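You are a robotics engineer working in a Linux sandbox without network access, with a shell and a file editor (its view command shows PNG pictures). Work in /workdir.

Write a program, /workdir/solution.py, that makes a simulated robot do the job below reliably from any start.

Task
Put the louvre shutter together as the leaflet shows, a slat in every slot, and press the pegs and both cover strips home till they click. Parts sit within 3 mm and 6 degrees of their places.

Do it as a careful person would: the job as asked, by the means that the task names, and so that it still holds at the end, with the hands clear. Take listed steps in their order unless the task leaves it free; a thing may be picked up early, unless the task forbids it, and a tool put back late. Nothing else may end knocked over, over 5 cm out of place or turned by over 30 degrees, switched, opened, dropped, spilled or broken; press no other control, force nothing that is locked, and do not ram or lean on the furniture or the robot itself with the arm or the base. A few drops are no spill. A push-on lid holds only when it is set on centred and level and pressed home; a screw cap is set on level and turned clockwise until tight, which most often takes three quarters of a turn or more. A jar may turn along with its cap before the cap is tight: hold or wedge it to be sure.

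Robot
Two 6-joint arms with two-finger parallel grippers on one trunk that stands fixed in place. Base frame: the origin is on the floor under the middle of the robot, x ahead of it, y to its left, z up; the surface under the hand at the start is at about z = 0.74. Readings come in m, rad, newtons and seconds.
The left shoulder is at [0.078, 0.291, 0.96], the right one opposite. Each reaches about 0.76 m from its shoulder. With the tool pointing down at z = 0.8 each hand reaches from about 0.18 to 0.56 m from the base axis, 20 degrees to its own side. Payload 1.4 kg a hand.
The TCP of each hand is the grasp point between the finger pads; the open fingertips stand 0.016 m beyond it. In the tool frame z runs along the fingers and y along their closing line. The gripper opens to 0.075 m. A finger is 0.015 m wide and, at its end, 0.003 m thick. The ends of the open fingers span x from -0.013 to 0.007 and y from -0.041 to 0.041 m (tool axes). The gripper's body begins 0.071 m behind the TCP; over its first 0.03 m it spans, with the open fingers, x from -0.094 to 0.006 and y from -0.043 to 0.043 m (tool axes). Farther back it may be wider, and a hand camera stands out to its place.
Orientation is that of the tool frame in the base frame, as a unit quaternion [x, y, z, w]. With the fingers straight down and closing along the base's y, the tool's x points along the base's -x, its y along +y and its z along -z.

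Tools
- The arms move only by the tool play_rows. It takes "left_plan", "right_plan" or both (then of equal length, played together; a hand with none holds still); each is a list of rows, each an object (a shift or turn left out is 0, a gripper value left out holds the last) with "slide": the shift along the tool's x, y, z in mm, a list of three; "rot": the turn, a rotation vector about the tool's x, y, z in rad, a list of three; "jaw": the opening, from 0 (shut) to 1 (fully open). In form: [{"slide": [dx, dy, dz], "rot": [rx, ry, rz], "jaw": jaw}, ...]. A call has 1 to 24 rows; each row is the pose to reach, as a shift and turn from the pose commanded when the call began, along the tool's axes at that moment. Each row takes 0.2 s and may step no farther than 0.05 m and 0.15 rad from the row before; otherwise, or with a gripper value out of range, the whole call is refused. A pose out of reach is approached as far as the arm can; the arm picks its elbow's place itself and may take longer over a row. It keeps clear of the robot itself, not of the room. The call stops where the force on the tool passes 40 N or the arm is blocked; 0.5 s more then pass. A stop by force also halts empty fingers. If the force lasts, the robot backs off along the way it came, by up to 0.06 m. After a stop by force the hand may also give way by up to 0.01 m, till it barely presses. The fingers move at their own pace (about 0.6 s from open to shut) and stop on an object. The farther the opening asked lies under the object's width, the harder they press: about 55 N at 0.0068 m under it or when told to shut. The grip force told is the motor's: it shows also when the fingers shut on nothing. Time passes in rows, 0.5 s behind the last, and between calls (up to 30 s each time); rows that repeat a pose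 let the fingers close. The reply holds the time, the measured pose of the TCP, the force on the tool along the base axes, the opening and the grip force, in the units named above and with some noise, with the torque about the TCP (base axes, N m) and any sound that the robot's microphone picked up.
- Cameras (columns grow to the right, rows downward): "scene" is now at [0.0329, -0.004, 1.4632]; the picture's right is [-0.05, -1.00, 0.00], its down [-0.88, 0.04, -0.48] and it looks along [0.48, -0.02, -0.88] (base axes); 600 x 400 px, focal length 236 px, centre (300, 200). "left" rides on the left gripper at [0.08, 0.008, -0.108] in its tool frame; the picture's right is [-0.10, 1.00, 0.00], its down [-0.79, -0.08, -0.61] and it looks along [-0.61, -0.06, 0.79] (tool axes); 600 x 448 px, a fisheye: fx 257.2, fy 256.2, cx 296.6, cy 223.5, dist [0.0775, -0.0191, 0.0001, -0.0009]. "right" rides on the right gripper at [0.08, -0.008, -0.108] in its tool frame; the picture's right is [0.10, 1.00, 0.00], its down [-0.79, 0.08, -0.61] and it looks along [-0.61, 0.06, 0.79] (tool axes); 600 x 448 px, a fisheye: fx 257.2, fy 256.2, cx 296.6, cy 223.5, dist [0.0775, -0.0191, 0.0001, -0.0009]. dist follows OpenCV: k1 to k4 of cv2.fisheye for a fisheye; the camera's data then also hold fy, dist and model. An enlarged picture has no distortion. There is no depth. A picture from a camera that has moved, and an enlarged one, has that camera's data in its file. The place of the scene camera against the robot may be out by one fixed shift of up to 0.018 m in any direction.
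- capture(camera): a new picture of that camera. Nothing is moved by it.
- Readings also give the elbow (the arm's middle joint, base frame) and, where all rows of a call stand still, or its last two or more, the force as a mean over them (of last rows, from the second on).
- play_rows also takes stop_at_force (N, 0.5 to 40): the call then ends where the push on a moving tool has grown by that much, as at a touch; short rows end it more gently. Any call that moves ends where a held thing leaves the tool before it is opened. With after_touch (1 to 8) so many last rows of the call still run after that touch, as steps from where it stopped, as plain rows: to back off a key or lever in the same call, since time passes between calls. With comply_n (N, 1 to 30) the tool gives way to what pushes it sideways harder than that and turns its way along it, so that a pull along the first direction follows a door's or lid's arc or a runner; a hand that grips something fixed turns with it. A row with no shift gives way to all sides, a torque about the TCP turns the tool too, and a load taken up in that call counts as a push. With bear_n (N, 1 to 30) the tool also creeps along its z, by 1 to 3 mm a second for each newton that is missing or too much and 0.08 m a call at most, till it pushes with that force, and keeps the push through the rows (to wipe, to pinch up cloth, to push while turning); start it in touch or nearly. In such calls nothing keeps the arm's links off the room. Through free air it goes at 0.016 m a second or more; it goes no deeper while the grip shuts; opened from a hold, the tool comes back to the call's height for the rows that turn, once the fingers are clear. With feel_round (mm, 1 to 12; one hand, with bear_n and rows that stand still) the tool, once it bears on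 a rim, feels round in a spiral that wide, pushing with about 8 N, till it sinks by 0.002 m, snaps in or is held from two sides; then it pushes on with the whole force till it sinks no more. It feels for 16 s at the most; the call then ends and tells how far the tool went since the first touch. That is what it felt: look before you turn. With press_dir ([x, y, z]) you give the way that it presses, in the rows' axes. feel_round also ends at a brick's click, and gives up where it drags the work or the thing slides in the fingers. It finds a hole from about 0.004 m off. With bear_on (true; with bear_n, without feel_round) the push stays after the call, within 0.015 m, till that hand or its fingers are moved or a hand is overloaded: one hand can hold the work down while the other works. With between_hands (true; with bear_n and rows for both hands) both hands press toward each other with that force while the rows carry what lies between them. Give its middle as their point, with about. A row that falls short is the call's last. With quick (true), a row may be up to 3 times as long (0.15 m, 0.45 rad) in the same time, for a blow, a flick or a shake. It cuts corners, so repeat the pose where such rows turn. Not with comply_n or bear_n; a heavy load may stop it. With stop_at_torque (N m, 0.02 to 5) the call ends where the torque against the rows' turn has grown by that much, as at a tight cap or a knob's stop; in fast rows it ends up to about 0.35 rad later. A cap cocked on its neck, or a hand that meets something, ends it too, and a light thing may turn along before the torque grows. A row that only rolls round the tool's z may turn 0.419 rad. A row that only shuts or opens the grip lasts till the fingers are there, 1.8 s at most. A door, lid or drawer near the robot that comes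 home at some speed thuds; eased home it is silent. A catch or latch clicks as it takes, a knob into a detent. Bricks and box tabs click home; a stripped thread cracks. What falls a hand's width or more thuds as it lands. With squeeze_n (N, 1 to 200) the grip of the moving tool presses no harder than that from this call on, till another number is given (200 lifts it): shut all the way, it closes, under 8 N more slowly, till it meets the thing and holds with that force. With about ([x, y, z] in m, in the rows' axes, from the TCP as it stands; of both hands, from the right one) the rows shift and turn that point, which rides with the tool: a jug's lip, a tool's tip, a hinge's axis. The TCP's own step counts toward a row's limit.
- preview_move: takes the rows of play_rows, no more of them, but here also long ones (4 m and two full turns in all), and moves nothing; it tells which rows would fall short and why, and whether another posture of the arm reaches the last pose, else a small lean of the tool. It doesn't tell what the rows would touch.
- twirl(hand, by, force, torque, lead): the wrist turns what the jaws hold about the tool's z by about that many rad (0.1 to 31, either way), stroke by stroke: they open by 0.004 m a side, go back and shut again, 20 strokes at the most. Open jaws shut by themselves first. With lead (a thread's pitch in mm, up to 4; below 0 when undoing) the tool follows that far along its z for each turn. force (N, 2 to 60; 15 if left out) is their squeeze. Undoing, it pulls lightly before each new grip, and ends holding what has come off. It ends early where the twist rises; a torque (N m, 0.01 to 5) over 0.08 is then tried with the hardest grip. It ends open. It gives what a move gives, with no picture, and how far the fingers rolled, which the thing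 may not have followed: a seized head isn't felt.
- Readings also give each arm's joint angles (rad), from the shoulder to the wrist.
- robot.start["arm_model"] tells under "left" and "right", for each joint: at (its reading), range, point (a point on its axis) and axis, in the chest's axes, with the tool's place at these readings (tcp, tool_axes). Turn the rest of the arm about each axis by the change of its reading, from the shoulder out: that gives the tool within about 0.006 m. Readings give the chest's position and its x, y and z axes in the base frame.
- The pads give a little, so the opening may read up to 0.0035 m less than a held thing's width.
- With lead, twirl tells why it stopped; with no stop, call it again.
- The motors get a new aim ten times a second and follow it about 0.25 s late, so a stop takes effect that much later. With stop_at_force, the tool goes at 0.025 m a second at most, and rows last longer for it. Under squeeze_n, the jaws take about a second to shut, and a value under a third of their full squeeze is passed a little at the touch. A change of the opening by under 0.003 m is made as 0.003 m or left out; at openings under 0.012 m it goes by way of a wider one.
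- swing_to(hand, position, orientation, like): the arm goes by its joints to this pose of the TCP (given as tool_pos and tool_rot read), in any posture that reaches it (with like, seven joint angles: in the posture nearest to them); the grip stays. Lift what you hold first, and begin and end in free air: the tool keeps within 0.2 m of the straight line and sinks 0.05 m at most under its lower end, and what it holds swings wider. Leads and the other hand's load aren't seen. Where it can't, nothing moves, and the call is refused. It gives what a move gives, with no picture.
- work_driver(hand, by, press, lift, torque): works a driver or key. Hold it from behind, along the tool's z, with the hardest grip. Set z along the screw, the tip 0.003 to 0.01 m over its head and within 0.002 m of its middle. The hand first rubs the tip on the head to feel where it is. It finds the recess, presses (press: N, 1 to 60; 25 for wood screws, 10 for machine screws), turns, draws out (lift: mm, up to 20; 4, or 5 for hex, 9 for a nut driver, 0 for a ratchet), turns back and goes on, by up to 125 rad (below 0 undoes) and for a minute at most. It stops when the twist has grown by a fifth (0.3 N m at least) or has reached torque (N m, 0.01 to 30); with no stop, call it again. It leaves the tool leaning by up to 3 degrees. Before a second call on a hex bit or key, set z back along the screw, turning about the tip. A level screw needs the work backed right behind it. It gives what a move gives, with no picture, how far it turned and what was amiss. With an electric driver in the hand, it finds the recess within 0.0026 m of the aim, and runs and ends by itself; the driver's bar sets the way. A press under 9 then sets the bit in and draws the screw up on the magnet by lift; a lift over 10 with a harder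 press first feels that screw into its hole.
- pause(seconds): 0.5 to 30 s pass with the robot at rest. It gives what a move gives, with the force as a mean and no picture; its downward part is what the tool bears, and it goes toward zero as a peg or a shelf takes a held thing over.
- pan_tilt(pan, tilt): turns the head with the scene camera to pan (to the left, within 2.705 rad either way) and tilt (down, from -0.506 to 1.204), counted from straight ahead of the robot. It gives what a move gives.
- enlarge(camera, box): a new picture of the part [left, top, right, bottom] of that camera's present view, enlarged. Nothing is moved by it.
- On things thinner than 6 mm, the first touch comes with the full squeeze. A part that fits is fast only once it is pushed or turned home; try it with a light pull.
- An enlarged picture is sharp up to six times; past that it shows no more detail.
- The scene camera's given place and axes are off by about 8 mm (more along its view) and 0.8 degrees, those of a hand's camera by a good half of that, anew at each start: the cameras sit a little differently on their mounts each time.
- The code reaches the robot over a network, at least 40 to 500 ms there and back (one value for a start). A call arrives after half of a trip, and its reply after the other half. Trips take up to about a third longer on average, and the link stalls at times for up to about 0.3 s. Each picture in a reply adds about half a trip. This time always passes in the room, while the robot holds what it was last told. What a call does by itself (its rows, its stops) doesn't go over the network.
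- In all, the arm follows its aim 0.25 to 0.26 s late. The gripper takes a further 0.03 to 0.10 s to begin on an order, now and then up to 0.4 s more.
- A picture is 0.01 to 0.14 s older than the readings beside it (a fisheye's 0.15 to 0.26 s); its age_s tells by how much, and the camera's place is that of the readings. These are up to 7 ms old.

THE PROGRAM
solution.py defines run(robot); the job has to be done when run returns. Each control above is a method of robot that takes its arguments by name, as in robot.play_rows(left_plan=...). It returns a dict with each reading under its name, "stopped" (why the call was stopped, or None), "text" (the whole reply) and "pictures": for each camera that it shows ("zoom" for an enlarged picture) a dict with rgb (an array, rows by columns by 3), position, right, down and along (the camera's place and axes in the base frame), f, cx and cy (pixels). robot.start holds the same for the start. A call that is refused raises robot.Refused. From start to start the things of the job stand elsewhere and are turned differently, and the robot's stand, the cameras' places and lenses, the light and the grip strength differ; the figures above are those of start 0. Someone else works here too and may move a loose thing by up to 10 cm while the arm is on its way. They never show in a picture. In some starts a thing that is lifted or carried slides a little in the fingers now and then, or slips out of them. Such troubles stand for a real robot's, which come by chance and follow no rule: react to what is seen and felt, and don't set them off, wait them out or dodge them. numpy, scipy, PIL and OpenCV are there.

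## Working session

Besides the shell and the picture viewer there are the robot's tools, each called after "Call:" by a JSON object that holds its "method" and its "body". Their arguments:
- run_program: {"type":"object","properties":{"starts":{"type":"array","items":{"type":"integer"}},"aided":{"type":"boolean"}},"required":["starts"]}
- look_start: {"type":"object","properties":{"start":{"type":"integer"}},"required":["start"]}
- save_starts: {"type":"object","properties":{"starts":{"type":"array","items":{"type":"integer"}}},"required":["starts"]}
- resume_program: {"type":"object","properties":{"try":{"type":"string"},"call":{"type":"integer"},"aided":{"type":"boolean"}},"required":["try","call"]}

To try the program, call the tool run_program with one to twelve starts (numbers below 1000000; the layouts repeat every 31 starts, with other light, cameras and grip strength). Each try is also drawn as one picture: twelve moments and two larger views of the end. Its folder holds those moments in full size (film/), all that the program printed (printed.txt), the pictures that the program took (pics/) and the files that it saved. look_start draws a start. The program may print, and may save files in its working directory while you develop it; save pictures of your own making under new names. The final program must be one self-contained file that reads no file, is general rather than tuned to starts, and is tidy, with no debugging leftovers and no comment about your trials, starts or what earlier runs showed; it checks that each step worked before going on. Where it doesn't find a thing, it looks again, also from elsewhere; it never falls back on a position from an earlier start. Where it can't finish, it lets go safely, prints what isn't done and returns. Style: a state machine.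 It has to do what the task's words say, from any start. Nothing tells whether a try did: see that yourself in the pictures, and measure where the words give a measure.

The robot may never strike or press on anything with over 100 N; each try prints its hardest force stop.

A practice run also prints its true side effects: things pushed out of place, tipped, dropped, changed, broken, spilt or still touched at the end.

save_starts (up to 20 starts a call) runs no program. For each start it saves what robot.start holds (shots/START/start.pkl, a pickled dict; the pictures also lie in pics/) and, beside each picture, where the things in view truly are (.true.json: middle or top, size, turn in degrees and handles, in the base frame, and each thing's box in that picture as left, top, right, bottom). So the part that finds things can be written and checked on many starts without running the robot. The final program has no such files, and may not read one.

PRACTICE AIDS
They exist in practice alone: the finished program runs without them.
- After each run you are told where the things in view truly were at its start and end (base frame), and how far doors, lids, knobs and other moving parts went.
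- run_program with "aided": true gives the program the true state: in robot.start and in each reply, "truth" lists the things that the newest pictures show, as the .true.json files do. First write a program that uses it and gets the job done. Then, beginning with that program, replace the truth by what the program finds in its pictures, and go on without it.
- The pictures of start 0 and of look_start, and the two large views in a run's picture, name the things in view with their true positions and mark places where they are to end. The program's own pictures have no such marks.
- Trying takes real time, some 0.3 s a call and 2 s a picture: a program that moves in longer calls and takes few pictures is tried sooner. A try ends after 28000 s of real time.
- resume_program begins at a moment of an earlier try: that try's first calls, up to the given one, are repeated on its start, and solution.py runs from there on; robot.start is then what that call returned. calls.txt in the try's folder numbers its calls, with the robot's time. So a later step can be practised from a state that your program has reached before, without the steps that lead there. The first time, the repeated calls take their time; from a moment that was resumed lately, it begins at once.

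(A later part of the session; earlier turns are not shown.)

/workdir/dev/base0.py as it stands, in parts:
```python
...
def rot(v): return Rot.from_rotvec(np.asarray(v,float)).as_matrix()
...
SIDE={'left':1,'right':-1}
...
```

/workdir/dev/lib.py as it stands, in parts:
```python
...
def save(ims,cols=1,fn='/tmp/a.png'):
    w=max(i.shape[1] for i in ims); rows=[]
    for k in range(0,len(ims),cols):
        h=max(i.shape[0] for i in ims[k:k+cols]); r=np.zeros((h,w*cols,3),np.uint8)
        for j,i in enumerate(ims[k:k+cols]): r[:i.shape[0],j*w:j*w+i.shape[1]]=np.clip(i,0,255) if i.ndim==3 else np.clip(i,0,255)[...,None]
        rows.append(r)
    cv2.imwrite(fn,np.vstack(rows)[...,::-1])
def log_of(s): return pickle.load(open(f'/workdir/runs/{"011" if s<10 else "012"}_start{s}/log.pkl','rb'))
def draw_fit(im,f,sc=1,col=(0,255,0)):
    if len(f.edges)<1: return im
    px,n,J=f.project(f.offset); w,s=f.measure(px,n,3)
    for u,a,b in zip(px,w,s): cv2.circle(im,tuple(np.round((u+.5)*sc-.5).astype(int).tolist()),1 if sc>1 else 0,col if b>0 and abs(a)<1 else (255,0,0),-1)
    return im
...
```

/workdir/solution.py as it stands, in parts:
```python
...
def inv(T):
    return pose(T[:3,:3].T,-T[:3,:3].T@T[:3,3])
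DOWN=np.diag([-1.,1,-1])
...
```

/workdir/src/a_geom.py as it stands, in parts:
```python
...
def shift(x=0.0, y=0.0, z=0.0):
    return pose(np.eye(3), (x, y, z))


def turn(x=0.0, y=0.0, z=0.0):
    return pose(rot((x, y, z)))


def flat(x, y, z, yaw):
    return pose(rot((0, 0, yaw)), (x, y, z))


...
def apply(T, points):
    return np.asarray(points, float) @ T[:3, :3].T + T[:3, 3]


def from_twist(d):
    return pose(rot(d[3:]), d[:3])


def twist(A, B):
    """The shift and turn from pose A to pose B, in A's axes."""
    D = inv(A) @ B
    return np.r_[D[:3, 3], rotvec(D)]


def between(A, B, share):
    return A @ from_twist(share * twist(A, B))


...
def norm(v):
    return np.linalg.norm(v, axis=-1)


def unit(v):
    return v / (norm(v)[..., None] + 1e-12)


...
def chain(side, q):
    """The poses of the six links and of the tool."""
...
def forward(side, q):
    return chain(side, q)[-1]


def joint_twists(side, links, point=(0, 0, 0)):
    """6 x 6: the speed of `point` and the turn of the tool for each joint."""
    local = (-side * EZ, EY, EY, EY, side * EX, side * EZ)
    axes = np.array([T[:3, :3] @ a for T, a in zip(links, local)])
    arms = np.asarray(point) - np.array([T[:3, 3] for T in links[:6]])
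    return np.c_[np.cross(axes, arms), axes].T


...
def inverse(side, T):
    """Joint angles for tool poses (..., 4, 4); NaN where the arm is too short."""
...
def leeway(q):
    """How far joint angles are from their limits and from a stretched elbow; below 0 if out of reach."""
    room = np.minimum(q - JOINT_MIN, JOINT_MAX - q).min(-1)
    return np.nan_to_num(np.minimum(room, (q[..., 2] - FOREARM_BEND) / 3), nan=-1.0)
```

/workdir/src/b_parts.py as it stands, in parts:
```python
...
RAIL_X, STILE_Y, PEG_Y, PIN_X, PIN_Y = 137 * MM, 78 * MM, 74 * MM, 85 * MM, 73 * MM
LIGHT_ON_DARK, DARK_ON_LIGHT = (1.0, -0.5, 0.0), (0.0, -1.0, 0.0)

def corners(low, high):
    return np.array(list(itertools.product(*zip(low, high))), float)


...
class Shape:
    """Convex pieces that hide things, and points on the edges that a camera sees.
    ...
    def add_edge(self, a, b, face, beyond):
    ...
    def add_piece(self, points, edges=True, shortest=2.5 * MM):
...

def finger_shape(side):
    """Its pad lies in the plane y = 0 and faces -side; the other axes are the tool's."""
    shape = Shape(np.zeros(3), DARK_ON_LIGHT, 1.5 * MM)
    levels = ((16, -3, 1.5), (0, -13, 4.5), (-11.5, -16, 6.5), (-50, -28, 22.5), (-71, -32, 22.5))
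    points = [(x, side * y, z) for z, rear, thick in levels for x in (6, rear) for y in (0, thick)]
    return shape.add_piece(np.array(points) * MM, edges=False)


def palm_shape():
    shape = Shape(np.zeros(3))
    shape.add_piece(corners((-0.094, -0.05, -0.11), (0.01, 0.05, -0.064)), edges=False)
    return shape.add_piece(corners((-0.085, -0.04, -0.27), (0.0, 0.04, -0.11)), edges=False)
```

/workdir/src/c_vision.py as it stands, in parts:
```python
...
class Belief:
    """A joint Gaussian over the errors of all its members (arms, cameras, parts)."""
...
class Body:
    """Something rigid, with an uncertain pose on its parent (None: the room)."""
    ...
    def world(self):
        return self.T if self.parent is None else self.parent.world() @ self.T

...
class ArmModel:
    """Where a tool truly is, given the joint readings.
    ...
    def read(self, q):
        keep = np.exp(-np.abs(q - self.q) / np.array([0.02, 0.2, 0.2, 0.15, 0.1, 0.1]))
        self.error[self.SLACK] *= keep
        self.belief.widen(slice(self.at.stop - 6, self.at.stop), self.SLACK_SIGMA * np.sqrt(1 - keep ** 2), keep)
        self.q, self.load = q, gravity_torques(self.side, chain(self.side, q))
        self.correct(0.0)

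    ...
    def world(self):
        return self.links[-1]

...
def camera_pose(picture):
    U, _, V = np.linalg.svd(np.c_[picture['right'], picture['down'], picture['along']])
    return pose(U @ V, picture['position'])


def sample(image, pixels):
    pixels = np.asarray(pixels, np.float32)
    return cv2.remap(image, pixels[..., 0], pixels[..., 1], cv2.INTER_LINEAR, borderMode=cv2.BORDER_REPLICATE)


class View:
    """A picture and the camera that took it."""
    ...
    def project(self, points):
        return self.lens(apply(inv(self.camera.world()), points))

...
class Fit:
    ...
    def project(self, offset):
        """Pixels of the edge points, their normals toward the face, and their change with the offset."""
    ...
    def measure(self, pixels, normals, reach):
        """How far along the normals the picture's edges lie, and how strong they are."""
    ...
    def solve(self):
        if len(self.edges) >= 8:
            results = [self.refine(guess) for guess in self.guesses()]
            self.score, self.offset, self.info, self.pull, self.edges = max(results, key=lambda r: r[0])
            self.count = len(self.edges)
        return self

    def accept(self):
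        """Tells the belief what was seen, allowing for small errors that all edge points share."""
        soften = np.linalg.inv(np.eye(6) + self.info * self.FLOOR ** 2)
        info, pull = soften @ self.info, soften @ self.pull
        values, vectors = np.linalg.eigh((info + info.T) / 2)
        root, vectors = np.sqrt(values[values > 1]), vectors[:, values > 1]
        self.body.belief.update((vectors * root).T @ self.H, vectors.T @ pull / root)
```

View /tmp/a.png

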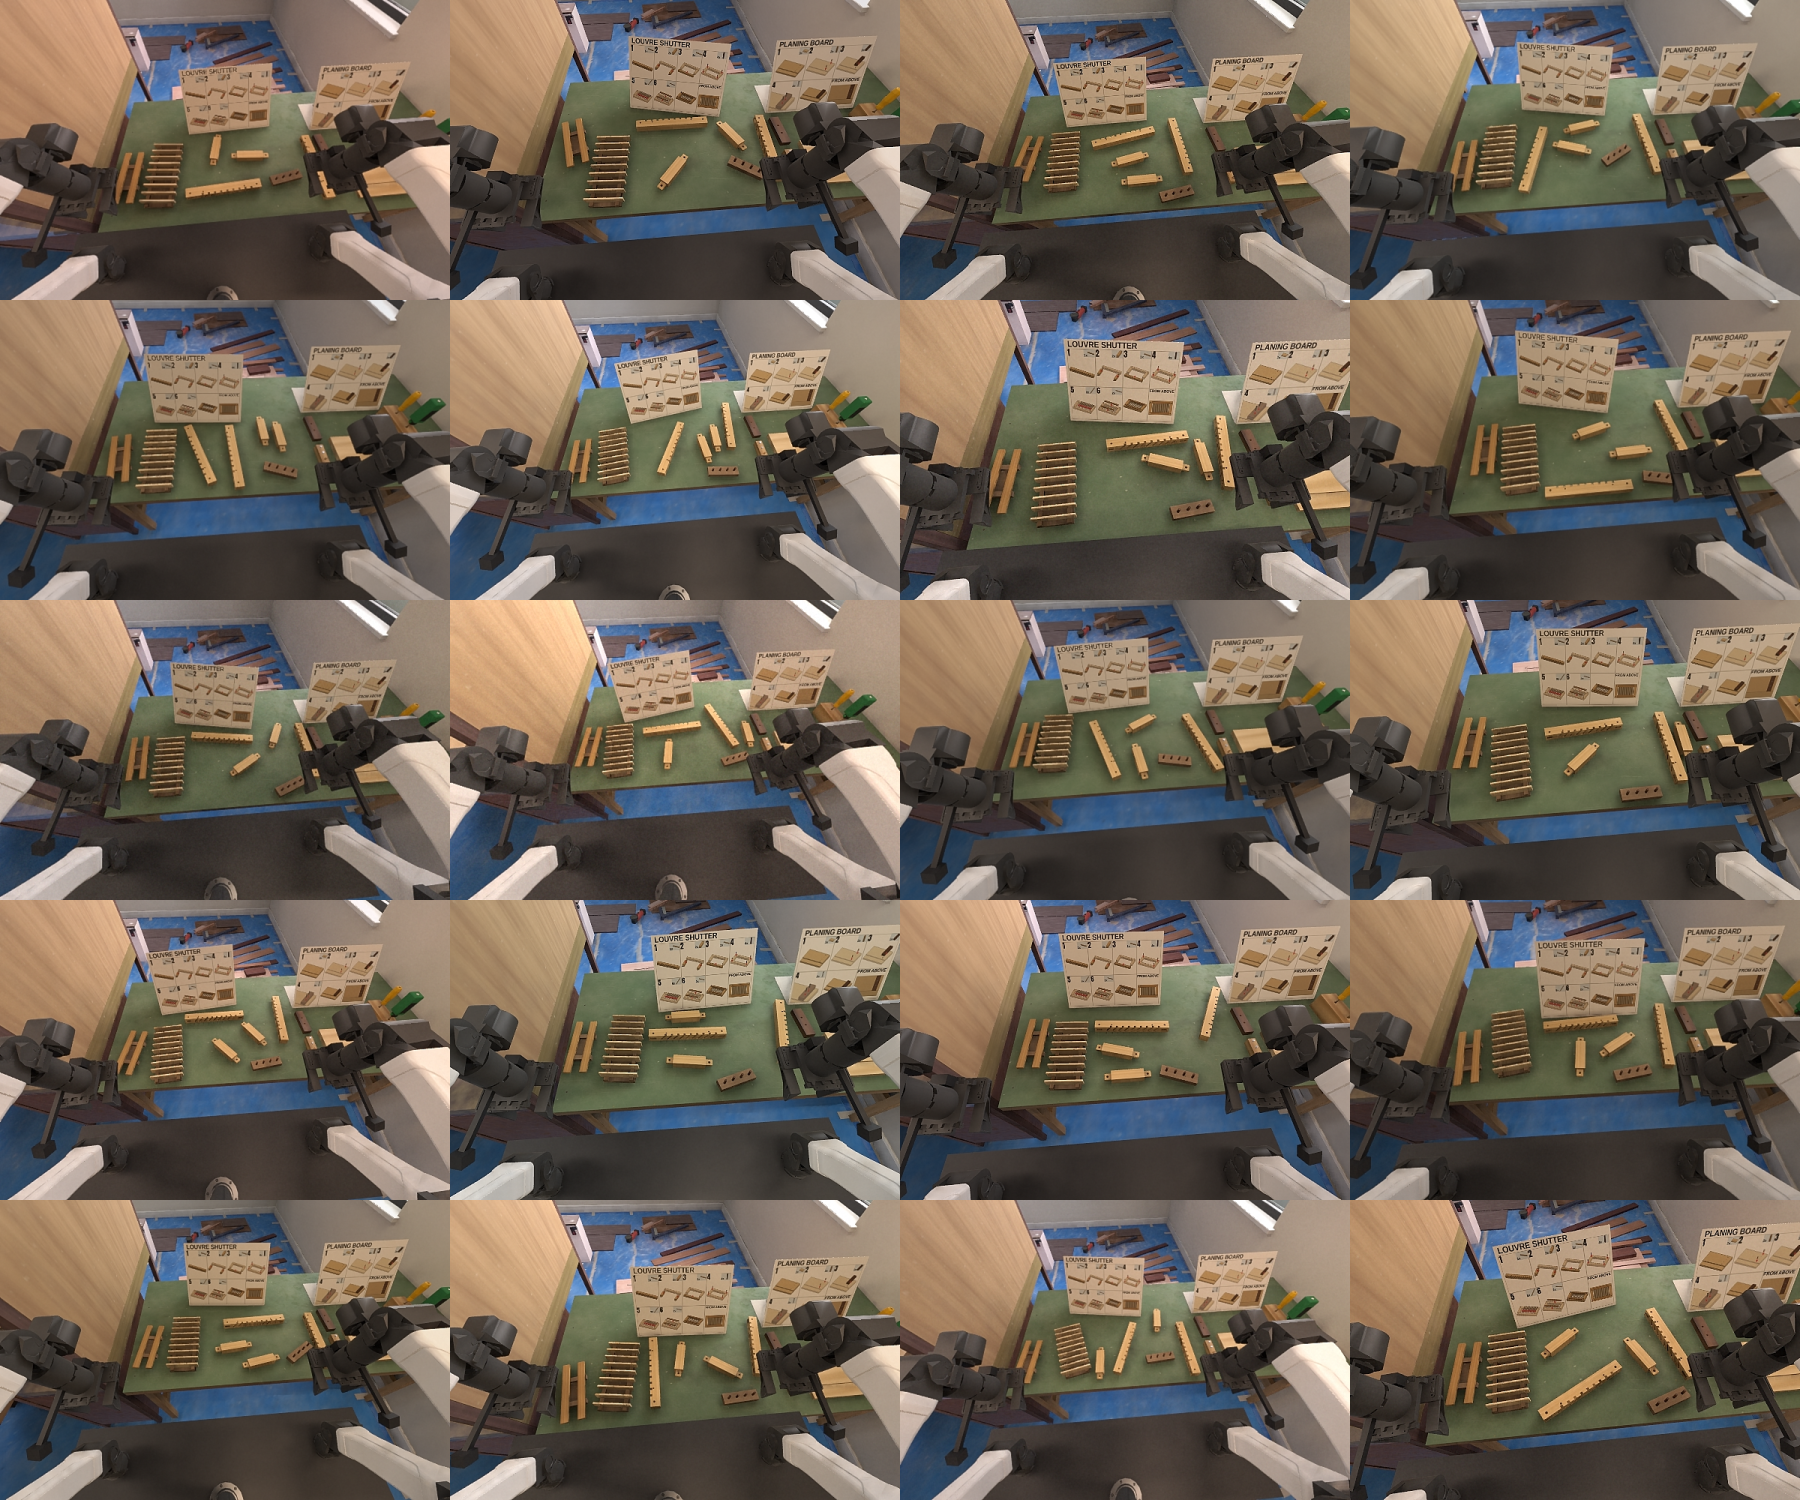

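```bash
cd /workdir; cat > src/d_search.py <<'EOF'


# ---------------------------------------------------------------- finding things on the bench

CELL = 2 * MM
GRID_ORIGIN, GRID_SIZE = np.array([0.1, -0.7]), (420, 650)
GRID = GRID_ORIGIN + CELL * np.dstack(np.meshgrid(*map(np.arange, GRID_SIZE)))


def top_view(views, z):
    """The pictures laid on the level plane at height z; columns run along x and rows along y."""
    points = np.dstack([GRID, np.full(GRID.shape[:2], z)])
    image, best = np.zeros(points.shape, np.float32), np.zeros(GRID.shape[:2])
    for view in views:
        pixels = view.project(points)
        merit = np.minimum(pixels, view.size - 1 - pixels).min(-1) * view.focal[0] ** 2
        image[merit > best] = sample(view.rgb, pixels)[merit > best]
        best = np.maximum(best, merit)
    return image / np.float32(views[0].level)


def woodiness(rgb):
    """Above 0 for wood, below 0 for the green bench."""
    red, green = rgb[..., 0], rgb[..., 1]
    return (red - green) / (red + green + 20) - 0.04


def find_bars(image, colour, length, width, count, apart):
    """The best places (x, y, yaw) for a wooden rectangle that stands out in a top view."""
    side = int(np.hypot(*GRID_SIZE))
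    layers = np.dstack([image @ colour, np.clip(woodiness(image) * 20, -1, 1)])
    long, wide = round(length / CELL), max(1, round(width / CELL))
    found = []
    for yaw in np.linspace(0, np.pi, int(max(60, 2 * long) * 0.6), endpoint=False):
        back = np.c_[rot((0, 0, yaw))[:2, :2], np.zeros(2)]
        back[:, 2] = np.array(GRID_SIZE) / 2 - back[:, :2] @ (side / 2, side / 2)
        value, wood = cv2.split(cv2.warpAffine(layers, back, (side, side),
                                               flags=cv2.INTER_LINEAR | cv2.WARP_INVERSE_MAP))
        across = cv2.blur(np.clip(cv2.Sobel(value, -1, 0, 1) / 80, -1, 1), (long, 1))
        along = cv2.blur(np.clip(cv2.Sobel(value, -1, 1, 0) / 80, -1, 1), (1, wide))
        across, along = (np.dstack([cv2.dilate(s * a, np.ones(k)) for s in (1, -1)])
                         for a, k in ((across, (3, 1)), (along, (1, 5))))
        merit = (np.roll(across[..., 0], wide // 2, 0) + np.roll(across[..., 1], wide // 2 - wide, 0)
                 + 0.7 * (np.roll(along[..., 0], long // 2, 1) + np.roll(along[..., 1], -(long // 2), 1))
                 + 3 * cv2.blur(wood, (long, wide)) - 3) / 3.4
        merit = cv2.GaussianBlur(merit, (0, 0), 0.8)
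        for row, column in np.argwhere((merit > 0.4) & (merit >= cv2.dilate(merit, np.ones((9, 9))))):
            found.append((merit[row, column], *(GRID_ORIGIN + CELL * (back @ (column, row, 1))), yaw))
    found, best = np.array(sorted(found, reverse=True)).reshape(-1, 4), []
    while len(found) and len(best) < count:
        best.append(found[0])
        local = (found[:, 1:3] - found[0, 1:3]) @ rot((0, 0, found[0, 3]))[:2, :2]
        found = found[(np.abs(local[:, 0]) > length / 2) | (np.abs(local[:, 1]) > apart)]
    return best
EOF
cat > dev/t2.py <<'EOF'
exec(open('/workdir/dev/lib.py').read())
ims=[]
for s in map(int,sys.argv[1:]):
    L=log_of(s); B=Belief(); cam=Body(B,camera_pose(L[0]['pic']),[.01]*6)
    V=[View(L[i]['pic'],cam) for i in (1,2,0)]
    t=time.time()
    im=top_view(V,.772); out=np.clip(im*1.0,0,255).astype(np.uint8).copy(); txt=f'{s}'
    for name,z,col,l,w,n,ap,c in (('stile',.772,LIGHT_ON_DARK,.31,.036,3,.03,(255,0,0)),('rail',.772,LIGHT_ON_DARK,.12,.036,4,.03,(0,255,255)),('slat',.784,LIGHT_ON_DARK,.134,.006,11,.012,(255,0,255)),('strip',.77,LIGHT_ON_DARK,.23,.024,3,.02,(0,0,255)),('hold',.762,(1,-1,0),.132,.04,4,.03,(255,255,255))):
        F=find_bars(top_view(V,z),np.float32(col),l,w,n,ap); txt+=f' {name} '+' '.join(f'{f[0]:.2f}' for f in F)
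        for f in F:
            P=apply(flat(f[1],f[2],0,f[3]),np.array([[1,1,0],[1,-1,0],[-1,-1,0],[-1,1,0]])*[l/2,w/2,0])[:,:2]
            cv2.polylines(out,[np.int32((P-GRID_ORIGIN)/CELL)],True,c)
    print(txt,round(time.time()-t,1))
    ims.append(out.transpose(1,0,2)[::-1,::-1])
save(ims,3)
EOF
python3 dev/t2.py 0 1 3 5 6 10 13 15 18
```

```text
0 stile 0.97 0.67 0.58 rail 0.98 0.98 0.82 0.81 slat 0.99 0.99 0.99 0.98 0.98 0.98 0.97 0.97 0.92 0.78 0.77 strip 0.99 0.82 0.66 hold 0.85 0.79 0.74 0.73 20.4
1 stile 0.94 0.50 0.47 rail 0.95 0.89 0.84 0.81 slat 0.89 0.89 0.87 0.85 0.84 0.82 0.81 0.81 0.75 0.74 0.72 strip 0.99 0.98 0.66 hold 0.69 0.68 0.68 0.66 21.8
3 stile 0.95 0.87 rail 0.96 0.91 0.80 0.80 slat 0.79 0.77 0.76 0.76 0.76 0.75 0.74 0.74 0.74 0.72 0.71 strip 0.98 0.59 0.58 hold 0.77 0.67 0.64 0.59 25.0
5 stile 0.92 0.80 rail 0.90 0.88 0.81 0.80 slat 0.73 0.70 0.69 0.68 0.67 0.66 0.65 0.65 0.65 0.65 0.63 strip 0.99 0.62 0.62 hold 0.85 0.69 0.68 0.62 24.2
6 stile 0.90 0.89 0.50 rail 0.97 0.92 0.78 0.78 slat 0.85 0.85 0.84 0.84 0.83 0.82 0.81 0.79 0.78 0.75 0.72 strip 0.99 0.72 0.64 hold 0.88 0.65 0.64 0.64 22.9
10 stile 0.98 0.97 0.50 rail 0.93 0.93 0.83 0.83 slat 0.88 0.86 0.86 0.84 0.81 0.81 0.80 0.78 0.76 0.73 0.72 strip 0.99 0.99 0.70 hold 0.86 0.75 0.73 0.72 24.3
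13 stile 0.87 0.43 rail 0.95 0.93 0.78 0.75 slat 0.74 0.73 0.72 0.69 0.69 0.69 0.62 0.61 0.61 0.58 0.58 strip 0.98 0.98 0.64 hold 0.78 0.61 0.56 0.51 24.9
15 stile 0.93 0.91 0.50 rail 0.95 0.94 0.93 0.82 slat 0.92 0.91 0.91 0.88 0.88 0.88 0.87 0.87 0.71 0.71 0.71 strip 0.99 0.99 0.67 hold 0.85 0.68 0.67 0.66 25.2
18 stile 0.96 0.96 0.69 rail 0.92 0.84 0.81 0.80 slat 0.84 0.83 0.81 0.81 0.80 0.79 0.76 0.75 0.73 0.71 0.68 strip 0.98 0.67 0.66 hold 0.86 0.73 0.71 0.69 27.5
```

View /tmp/a.png

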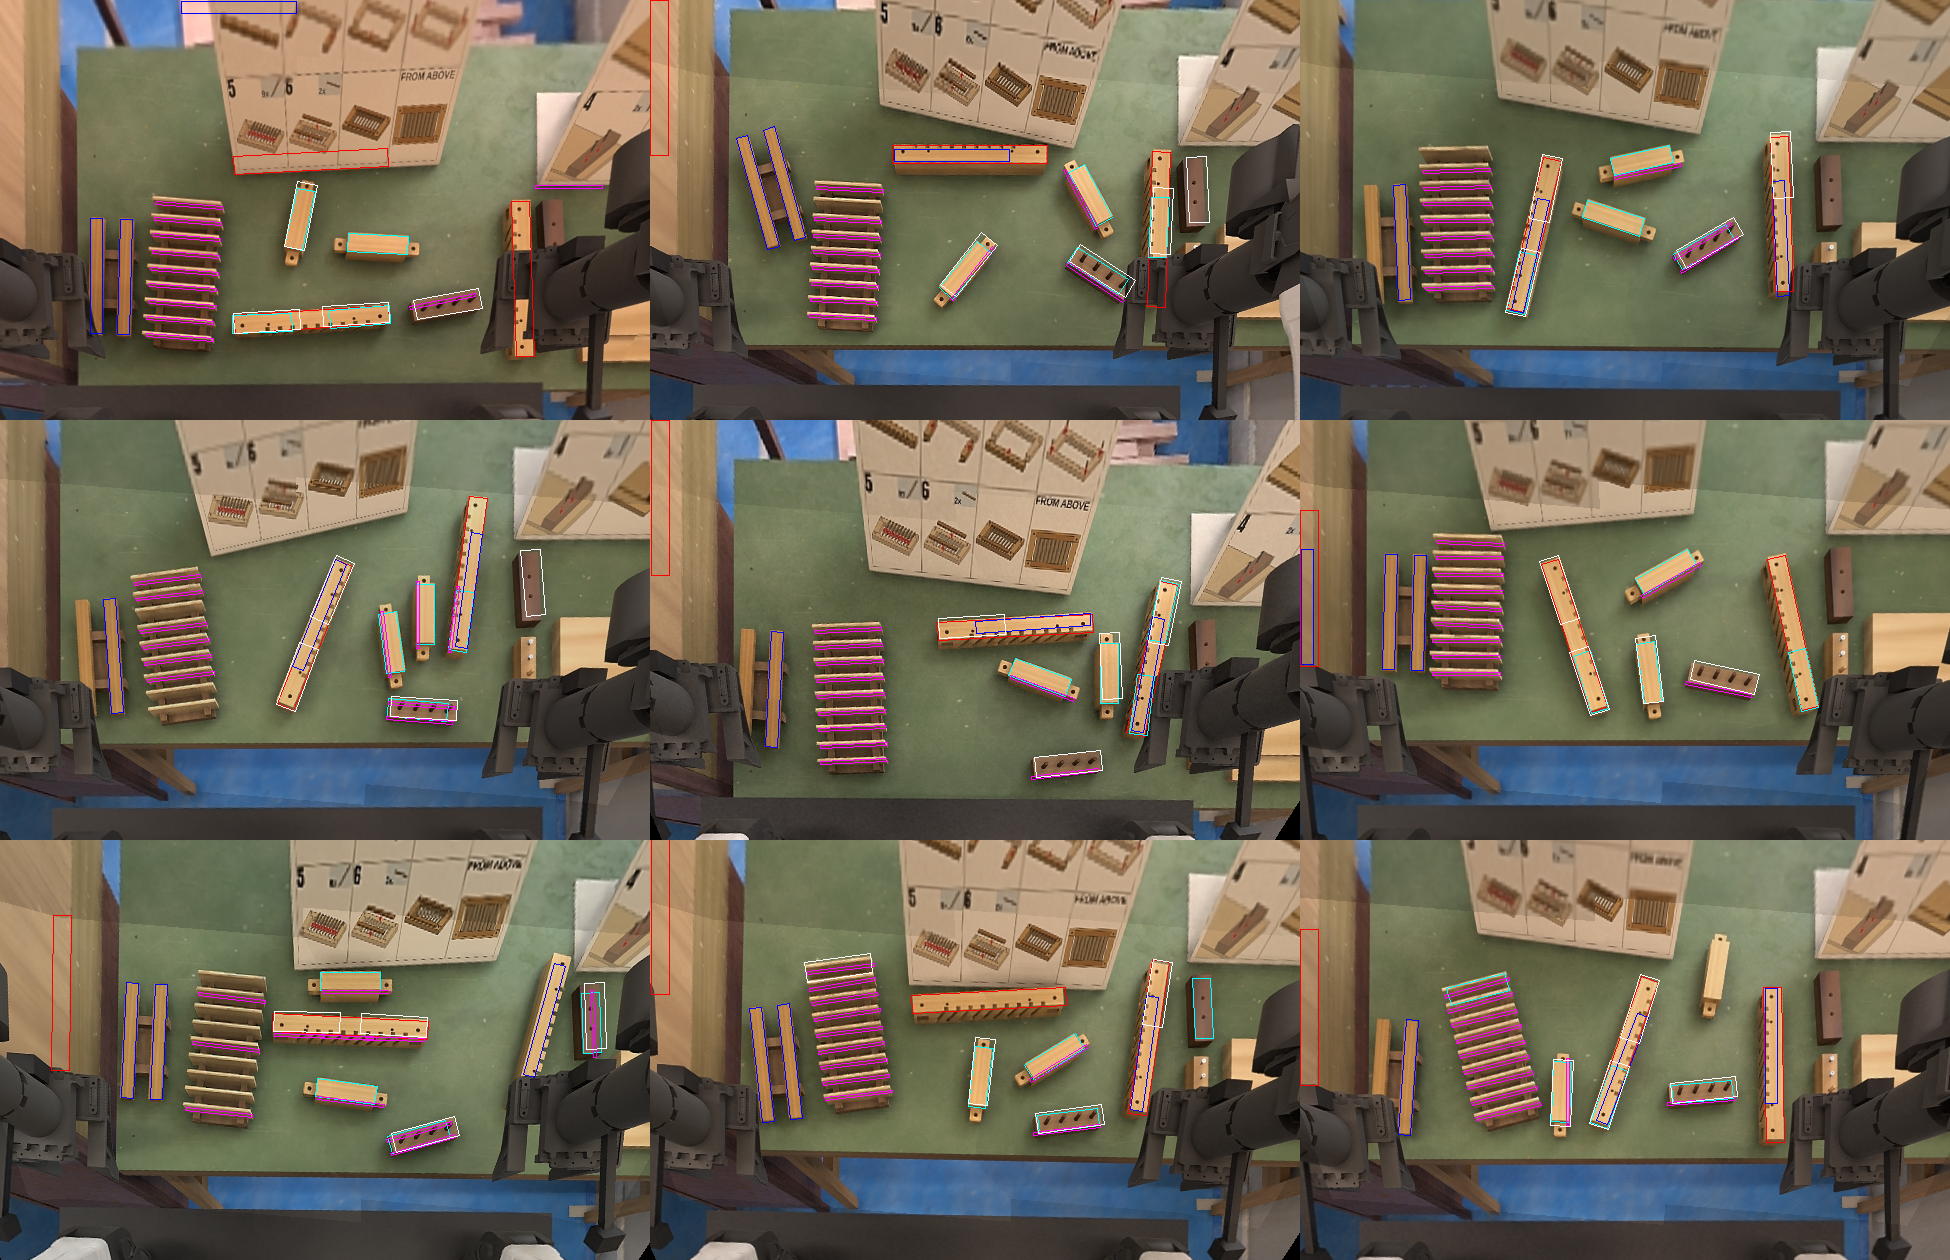

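```bash
cd /workdir; cat > dev/t3.py <<'EOF'
exec(open('/workdir/dev/lib.py').read())
M={}
for h,i in (('left',3),('right',7)):
    D=[]
    for s in range(20):
        L=log_of(s); r=L[i]['r']; D.append(twist(forward(SIDE[h],np.delete(r[h+'_joint angles'],2)),camera_pose(L[i]['pic'])))
    m=np.median(D,0); print(h,m,rot(m[3:]).T); M[h]=from_twist(m)
ims=[]
for s,h,i in ((0,'left',4),(1,'left',4),(2,'right',8),(10,'right',8)):
    L=log_of(s); B=Belief(); cam=Body(B,M[h],[.01]*6); v=View(L[i]['pic'],cam); w=L[i]['r'][h+'_grip_width']; print(w)
    im=np.uint8(np.clip(v.rgb*1.6,0,255))
    for sd in (1,-1):
        P=finger_shape(sd).vertices+[0,sd*w/2,0]
        for u in v.project(P): cv2.circle(im,tuple(np.round(u).astype(int).tolist()),2,(255,255,0),-1)
    ims.append(im[120:480])
save(ims,2)
EOF
python3 dev/t3.py
```

```text
left [ 0.0797  0.0079 -0.108  -0.4956 -0.5477  1.602 ] [[-0.098   0.9952  0.0005]
 [-0.7872 -0.0772 -0.6118]
 [-0.6088 -0.0604  0.791 ]]
right [ 0.0796 -0.0082 -0.108  -0.5332 -0.4843  1.4152] [[ 0.0975  0.9952  0.0005]
 [-0.7869  0.0774 -0.6122]
 [-0.6093  0.0593  0.7907]]
0.075
0.075
0.075
0.0749
```

View /tmp/a.png

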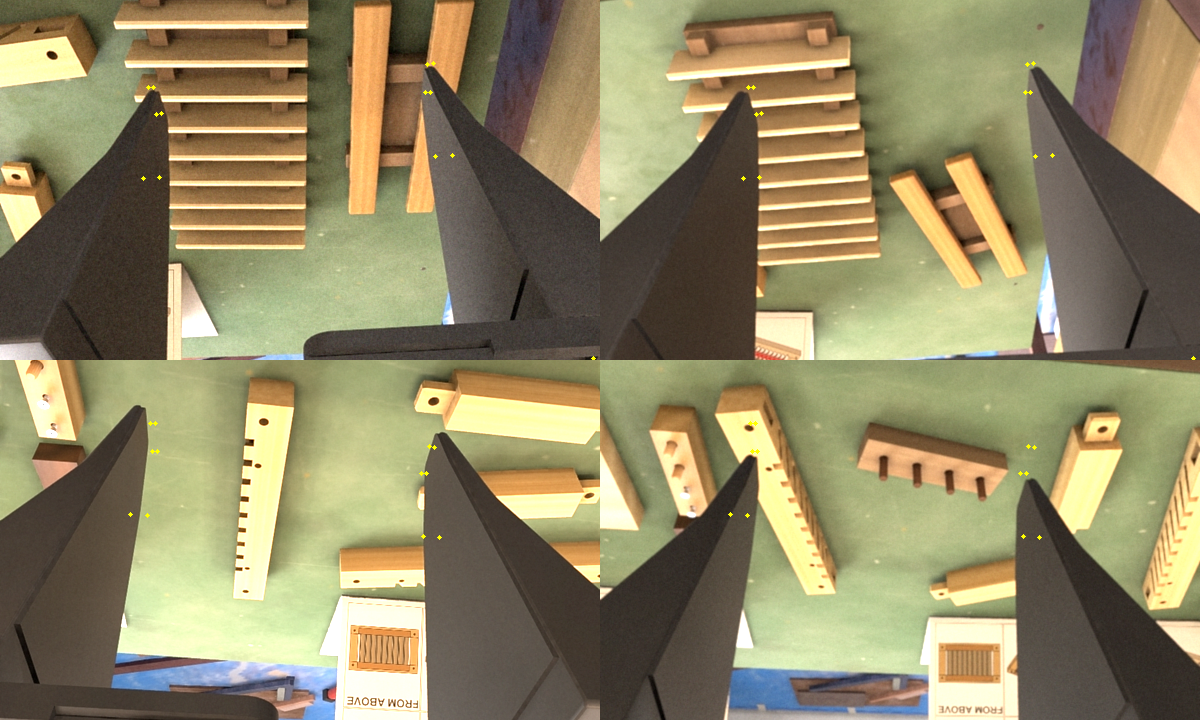

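```bash
cd /workdir; cat > dev/t4.py <<'EOF'
exec(open('/workdir/dev/lib.py').read())
from scipy.optimize import least_squares
M={'left':from_twist([.0797,.008,-.108,-.4956,-.5477,1.602]),'right':from_twist([.0797,-.008,-.108,-.5332,-.4843,1.4152])}
ZO=np.array([16,12,6,0,-6,-11.5,-16,-22,-30,-40.]); YO=np.array([1.5,2.2,3.4,4.5,5.6,6.5,8.4,11,14.2,18.3])
ZI=np.array([16,12,6,0,-10,-20,-30,-40.]); XI=np.array([-3,-5.5,-9.3,-13,-16,-18.5,-21,-24.])
def jaws(w):
    s=Shape(np.zeros(3),DARK_ON_LIGHT,1.2*MM); tag=[]
    for sd in (1,-1):
        def add(a,b,inw,t):
            a,b=np.array(a)*MM*[1,sd,1]+[0,sd*w/2,0],np.array(b)*MM*[1,sd,1]+[0,sd*w/2,0]
            n=max(1,int(norm(b-a)/.001))
            for u in (np.arange(n)+.5)/n: s.edges=np.concatenate([s.edges,[[a+u*(b-a),unit(b-a),np.array(inw)*[1,sd,1],EX,EX]]])
        for i in range(len(ZO)-1): add((6,YO[i],ZO[i]),(6,YO[i+1],ZO[i+1]),(0,-1,0),0)
        for i in range(len(ZI)-1): add((XI[i],0,ZI[i]),(XI[i+1],0,ZI[i+1]),(1,0,0),1)
        add((5,0,16),(XI[0],0,16),(0,0,-1),2)
        for k in range(3): add((6,0,16),(6,YO[0],16),(0,0,-1),3)
    return s
class F2(Fit):
    def visible_edges(self,o): return self.body.shape.edges
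data=[(s,h,log_of(s)[i]) for s in range(20) for h,i in (('left',4),('right',8))]
for it in range(4):
    R=[];O=[];sc=[];acc=[0,0];ims=[]
    for s,h,l in data:
        B=Belief(); cam=Body(B,M[h],[.004]*3+[.008]*3); v=View(l['pic'],cam); b=Body(B,np.eye(4),[0]*6,shape=jaws(.075))
        f=F2(v,b,[]).solve(); sc.append(f.score); O.append(f.offset)
        px,n,J=f.project(f.offset); w,st=f.measure(px,n,6)
        G=np.einsum('ni,nij->nj',n,J)[:,:3]
        R.append(np.c_[f.edges[:,0],np.where(st>0,w,np.nan),G,f.edges[:,2]])
        if len(ims)<4 and s%3==0: ims.append(draw_fit(np.uint8(np.clip(v.rgb*1.6,0,255)),f)[120:480])
    R=np.vstack(R); O=np.array(O); print(np.round(np.sort(sc)[[0,1,2,10,20,39]],2),np.median(O,0)*1e3,O.std(0)*1e3)
    out=abs(R[:,8])>.5; inn=R[:,7]>.5
    for i,z in enumerate(ZO):
        k=out&(abs(R[:,2]/MM-z)<2.5); YO[i]+=np.nanmedian(R[k,3]/(R[k,5]*np.sign(R[k,1])))/MM
    for i,z in enumerate(ZI):
        k=inn&(abs(R[:,2]/MM-z)<3); XI[i]+=np.nanmedian(R[k,3]/R[k,4])/MM
    print(np.round(YO,1),np.round(XI,1))
save(ims,2)
EOF
python3 dev/t4.py
```

```text
[0.36 0.37 0.37 0.4  0.44 0.48] [-0.9544  0.1583  2.1459  0.0474  4.4561 -0.227 ] [4.1356 2.5419 4.643  5.0487 6.4842 4.789 ]
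[ 1.   2.3  3.4  4.5  5.6  6.6  8.3 10.8 14.2 18.4] [ -4.6  -8.8 -14.  -18.6 -20.4 -24.2 -21.1 -25.2]
[0.44 0.49 0.5  0.55 0.57 0.61] [-0.9912 -0.0265 -0.486  -0.8406  4.9539 -2.664 ] [4.3461 2.4923 4.8072 5.0578 5.0403 5.2047]
[-0.8  2.3  3.5  4.5  5.6  6.6  8.2 10.8 14.2 18.5] [ -4.8  -9.1 -14.3 -19.5 -24.2 -29.5 -23.8 -29.5]
[0.49 0.55 0.56 0.61 0.64 0.69] [-1.0617  0.0062  0.014   0.0701  5.8484 -2.8273] [4.344  2.4826 4.8671 5.3384 5.2809 6.1906]
[-2.7  2.4  3.4  4.5  5.6  6.6  8.2 10.8 14.2 18.5] [ -4.8  -9.1 -14.3 -19.5 -25.3 -31.2 -27.2 -29.8]
[0.5  0.58 0.61 0.66 0.68 0.74] [-0.9905 -0.0095 -0.1825 -0.3054  6.0806 -1.1692] [4.3359 2.4974 4.8475 5.168  5.2961 5.8619]
[-4.4  2.4  3.4  4.5  5.6  6.6  8.2 10.8 14.2 18.5] [ -4.9  -9.2 -14.3 -19.4 -25.5 -32.  -31.1 -33.3]
```

View /tmp/a.png

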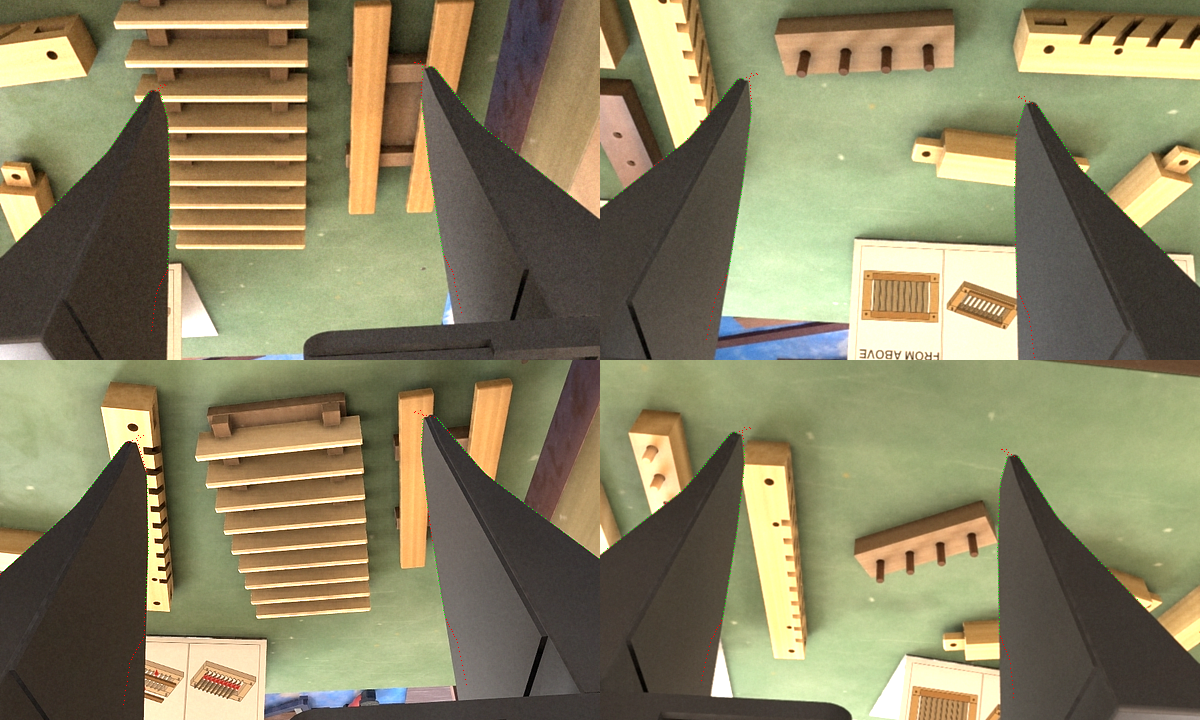

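```bash
cd /workdir; python3 - <<'EOF'
s=open('src/b_parts.py').read()
a=s.index('def finger_shape'); b=s.index('def palm_shape')
s=s[:a]+'''FINGER_FRONT = 6 * MM
FINGER_LEVELS = np.array([(16, -4.9, 1.7), (12, -9.2, 2.4), (0, -19.4, 4.5), (-11.5, -26.4, 6.6),
                          (-20, -32, 9.9), (-40, -44, 18.5), (-66, -58, 24)]) * MM  # z, rear x, thickness


def finger_shape(side):
    """Its pad lies in the plane y = 0 and faces -side; the other axes are the tool's."""
    shape = Shape(np.zeros(3))
    for levels in (FINGER_LEVELS[:4], FINGER_LEVELS[3:]):
        shape.add_piece(np.array([(x, side * y, z) for z, rear, thick in levels
                                  for x in (FINGER_FRONT, rear) for y in (0, thick)]), edges=False)
    return shape


def open_jaws_shape():
    """The outline of the fully open fingers, as their own camera sees it."""
    shape = Shape(np.zeros(3), DARK_ON_LIGHT, 0.7 * MM)
    for s in (-1, 1):
        pad = s * OPENING / 2
        outer = [(FINGER_FRONT, pad + s * thick, z) for z, _, thick in FINGER_LEVELS[:6]]
        rear = [(x, pad, z) for z, x, _ in FINGER_LEVELS[:5]]
        shape.add_edge((FINGER_FRONT, pad, FINGERTIP), rear[0], -s * EY, EZ)
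        for line, face, beyond in ((outer, EX, s * EY), (rear, -s * EY, -EX)):
            for a, b in zip(line, line[1:]):
                shape.add_edge(a, b, face, beyond)
    return shape


'''+s[b:]
s=s.replace("LIGHT_ON_DARK, DARK_ON_LIGHT =","OPENING, FINGERTIP = 75 * MM, 16 * MM\nLIGHT_ON_DARK, DARK_ON_LIGHT =")
s+='''

def link_shapes():
    """Rough boxes round the upper arm, the forearm and the wrist, by the number of their link."""
    boxes = {1: ((-0.04, -0.05, -0.04), (0.04, 0.05, 0.3)), 2: ((-0.04, -0.05, -0.04), (0.28, 0.05, 0.1)),
             3: ((-0.04, -0.05, -0.11), (0.08, 0.05, 0.04))}
    return {link: Shape(np.zeros(3)).add_piece(corners(*box), edges=False) for link, box in boxes.items()}
'''
s=s.replace("    return shape.add_piece(corners((-0.085, -0.04, -0.27), (0.0, 0.04, -0.11)), edges=False)",
"    shape.add_piece(corners((0.0, -0.022, -0.14), (0.11, 0.022, -0.1)), edges=False)\n    return shape.add_piece(corners((-0.085, -0.04, -0.2), (0.0, 0.04, -0.11)), edges=False)")
open('src/b_parts.py','w').write(s)
EOF
cat > src/e_hand.py <<'EOF'


# ---------------------------------------------------------------- the hands

def tool_down(yaw, position, pitch=0.0, roll=0.0):
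    """Fingers down, the camera toward the robot at yaw 0; a pitch above 0 lifts the camera."""
    return flat(*position, yaw) @ DOWN @ turn(y=pitch) @ turn(x=roll)


class Hand:
    """An arm with its gripper and camera; it takes true poses and works against its joints' friction."""
    FINGERS, PALM, LINKS = {s: finger_shape(s) for s in (-1, 1)}, palm_shape(), link_shapes()
    FRICTION = np.array([3.0, 5.0, 4.0, 4.0, 4.0, 3.0]) * MM

    def __init__(self, cell, name):
        self.cell, self.name, self.side = cell, name, SIDE[name]
        start = cell.robot.start
        self.aim = self.joints_of(start)
        self.arm = ArmModel(cell.belief, self.side, self.aim.copy())
        self.mount = inv(forward(self.side, self.aim)) @ camera_pose(start['pictures'][name])
        self.camera = Body(cell.belief, self.mount, np.array([5, 5, 5, 8, 8, 8]) * MM, self.arm)
        self.lag, self.way = np.zeros(6), np.zeros(6)
        self.read(start)

    def joints_of(self, reply):
        """The joint readings, refined by the finer reading of the tool's place."""
        q = np.delete(reply[self.name + '_joint angles'], 2)
        links = chain(self.side, q)
        J = joint_twists(self.side, links, links[-1][:3, 3])[:3]
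        return q + J.T @ np.linalg.solve(J @ J.T + 0.01 * np.eye(3), reply[self.name + '_tool_pos'] - links[-1][:3, 3])

    def read(self, reply):
        self.arm.read(self.joints_of(reply))
        self.width, self.grip_force = reply[self.name + '_grip_width'], reply[self.name + '_grip_force']

    def tool(self):
        return self.arm.world()

    def solids(self):
        """Shapes and poses of everything on this arm that can hide something."""
        T = self.tool()
        return ([(shape, T @ shift(y=s * self.width / 2)) for s, shape in self.FINGERS.items()]
                + [(self.PALM, T)] + [(shape, self.arm.links[i]) for i, shape in self.LINKS.items()])

    def play(self, aims, jaw=None, step=35 * MM, hold=1, **options):
        """Runs the motors' aim through joint angles; tells whether it got through unstopped."""
        path = []
        for a, b in zip([self.aim] + list(aims), aims):
            for count in itertools.count(1):
                part = [a + (b - a) * i / count for i in range(count + 1)]
                poses = [forward(self.side, q) for q in part]
                moves = np.array([twist(A, B) for A, B in zip(poses, poses[1:])])
                if norm(moves[:, :3]).max() <= step and norm(moves[:, 3:]).max() <= min(0.14, 5 * step):
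                    break
            path += part[1:]
        path += path[-1:] * hold
        for first in range(0, len(path), 24):
            part, origin = path[first:first + 24], forward(self.side, self.aim)
            moves = [twist(origin, forward(self.side, q)) for q in part]
            rows = [{'slide': (d[:3] / MM).tolist(), 'rot': d[3:].tolist()} for d in moves]
            if jaw is not None:
                rows[0]['jaw'] = float(np.clip(jaw / OPENING, 0, 1))
            reply = self.cell.call('play_rows', **{self.name + '_plan': rows}, **options)
            self.aim = part[-1]
            if reply['stopped']:
                self.aim = self.arm.q.copy()
                return False
        return True
EOF
cat > src/f_cell.py <<'EOF'


# ---------------------------------------------------------------- the robot and what it sees

class Cell:
    """The link to the robot, with the belief about its arms, its cameras and the parts."""

    def __init__(self, robot):
        self.robot, self.belief, self.parts, self.sounds = robot, Belief(), [], []
        self.hands = {name: Hand(self, name) for name in SIDE}
        self.left, self.right = self.hands['left'], self.hands['right']
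        self.head = self.overview = None

    def call(self, control, **arguments):
        reply = getattr(self.robot, control)(**arguments)
        for hand in self.hands.values():
            hand.read(reply)
        return reply

    def picture(self, camera, box=None):
        if box is None:
            return self.robot.capture(camera=camera)['pictures'][camera]
        return self.robot.enlarge(camera=camera, box=[int(v) for v in box])['pictures']['zoom']

    def hand_view(self, hand, box=None):
        picture = self.picture(hand.name, box)
        q = inverse(hand.side, camera_pose(picture) @ inv(hand.mount))
        if np.abs(q - hand.arm.q).max() < 0.02:
            hand.arm.read(q)
        return View(picture, hand.camera)

    def scene_view(self, points=None):
        """The whole scene picture, or one enlarged round some points."""
        if points is None:
            picture = self.picture('scene')
            if self.head is None:
                mount = Body(self.belief, flat(*picture['position'], 0), np.array([0, 0, 12, 14, 14, 0]) * MM)
                self.head = Body(self.belief, inv(mount.T) @ camera_pose(picture), np.zeros(6), mount)
            self.overview = View(picture, self.head)
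            return self.overview
        pixels, size = self.overview.project(points), self.overview.size
        span = size * np.clip((np.ptp(pixels, axis=0) / size).max(), 1 / 6, 1)
        low = np.clip((pixels.min(0) + pixels.max(0) - span) / 2, 0, size - span)
        return View(self.picture('scene', np.r_[low, low + span]), self.head)

    def fit(self, view, body):
        others = [(part.shape, part.world(), -0.3 * MM, part.shape.colour @ body.shape.colour > 0)
                  for part in self.parts if part is not body]
        for hand in self.hands.values():
            own = view.camera is hand.camera
            others += [(shape, T, 0.7 * MM if own else 6 * MM, False) for shape, T in hand.solids()]
        return Fit(view, body, others).solve()

    def see(self, view, body, least=0.45):
        """Looks for a body near where it is believed to be; tells whether it is there."""
        fit = self.fit(view, body)
        if fit.score >= least:
            fit.accept()
        return fit.score >= least

    def find_fingers(self, hand):
        """Finds how the hand's camera sits, from the outline of the open fingers."""
        jaws = Body(self.belief, np.eye(4), np.zeros(6), hand.arm, open_jaws_shape())
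        fit = Fit(self.hand_view(hand, (170, 140, 430, 320)), jaws, []).solve()
        if fit.score > 0.4:
            fit.accept()
        return fit.score > 0.4
EOF
cat > dev/hooks.py <<'EOF'


# ======== dev hooks
import pickle, time
np.set_printoptions(precision=4, suppress=True, linewidth=170)
LOG=[]; CALLS=[]; NCALL=[0]
def _clean(r): return {k:v for k,v in r.items() if k not in('pictures','arm_model')}
_call=Cell.call
def call(self,control,**a):
    r=_call(self,control,**a); NCALL[0]+=1
    CALLS.append(dict(n=NCALL[0],control=control,a=a,r=_clean(r),q={h:H.arm.q.copy() for h,H in self.hands.items()}))
    if r['stopped']: print(f"[{NCALL[0]}] STOP {r['stopped'][:150]}")
    return r
Cell.call=call
_picture=Cell.picture
def picture(self,camera,box=None):
    p=_picture(self,camera,box); NCALL[0]+=1
    LOG.append(dict(n=NCALL[0],tag=str(NCALL[0]),cam=camera,box=box,pic=p,r=CALLS[-1]['r'] if CALLS else None)); return p
Cell.picture=picture
def dump():
    pickle.dump(LOG,open('log.pkl','wb')); pickle.dump(CALLS,open('calls.pkl','wb'))
EOF
cat > dev/e5.py <<'EOF'
def run(robot):
    c=Cell(robot); rng=np.random.default_rng(1); D=[]
    def go(h,T,**k): h.play([inverse(h.side,T)],hold=2,**k)
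    h=c.left; A=forward(1,h.aim); P=tool_down(0,(.18,.3,1.0),-.15)
    h.play([inverse(1,between(A,P,t)) for t in np.linspace(.1,1,10)])
    h=c.right; q=inverse(-1,tool_down(0,(.2,-.3,1.02),-.15)); q[0]=1.0; h.play([q])
    c.call('pan_tilt',pan=-.08,tilt=1.0); c.call('pause',seconds=.5); c.scene_view()
    for y0,y1 in ((-.1,.52),(-.64,-.02)): c.scene_view([[x,y,.76] for x in (.2,.86) for y in (y0,y1)])
    for h in (c.left,c.right):
        home=h.aim.copy(); print(c.find_fingers(h))
        for T in (tool_down(0,(.36,.02*h.side,.86)),tool_down(h.side*1.0,(.5,.05*h.side,.86),-.1)):
            go(h,T); q0=h.aim.copy(); c.hand_view(h)
            for k in range(36):
                amp=[.012,.012,.02][k//12]
                a=q0+amp*np.sin((k%12+1)*np.pi/6) if k<24 else q0+rng.normal(size=6)*.008
                h.play([a],hold=1); D.append((h.name,k,a,h.arm.q.copy()))
        h.play([home])
    pickle.dump(D,open('fric.pkl','wb')); dump()
EOF
cat > mk.sh <<'EOF'
#!/bin/bash
cd /workdir; if [ -z "$1" ]; then cat src/*.py > solution.py; else cat src/*.py dev/hooks.py "$@" > solution.py; fi; python3 -m py_compile solution.py
EOF
chmod +x mk.sh; ./mk.sh dev/e5.py; python3 -c "
exec(open('/workdir/solution.py').read())
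for h,s in SIDE.items():
    for T in (tool_down(0,(.36,.02*s,.86)),tool_down(s*1.0,(.5,.05*s,.86),-.1)): print(inverse(s,T),leeway(inverse(s,T)))
"
```

```text
[0.6832 0.737  1.2946 1.11   1.5708 0.6832] 0.3514718069867171
[0.4633 1.1116 0.5927 1.4265 1.6702 1.4627] 0.10949243446055146
[0.6832 0.737  1.2946 1.11   1.5708 0.6832] 0.3514718069867171
[0.4633 1.1116 0.5927 1.4265 1.6702 1.4627] 0.10949243446055146
```

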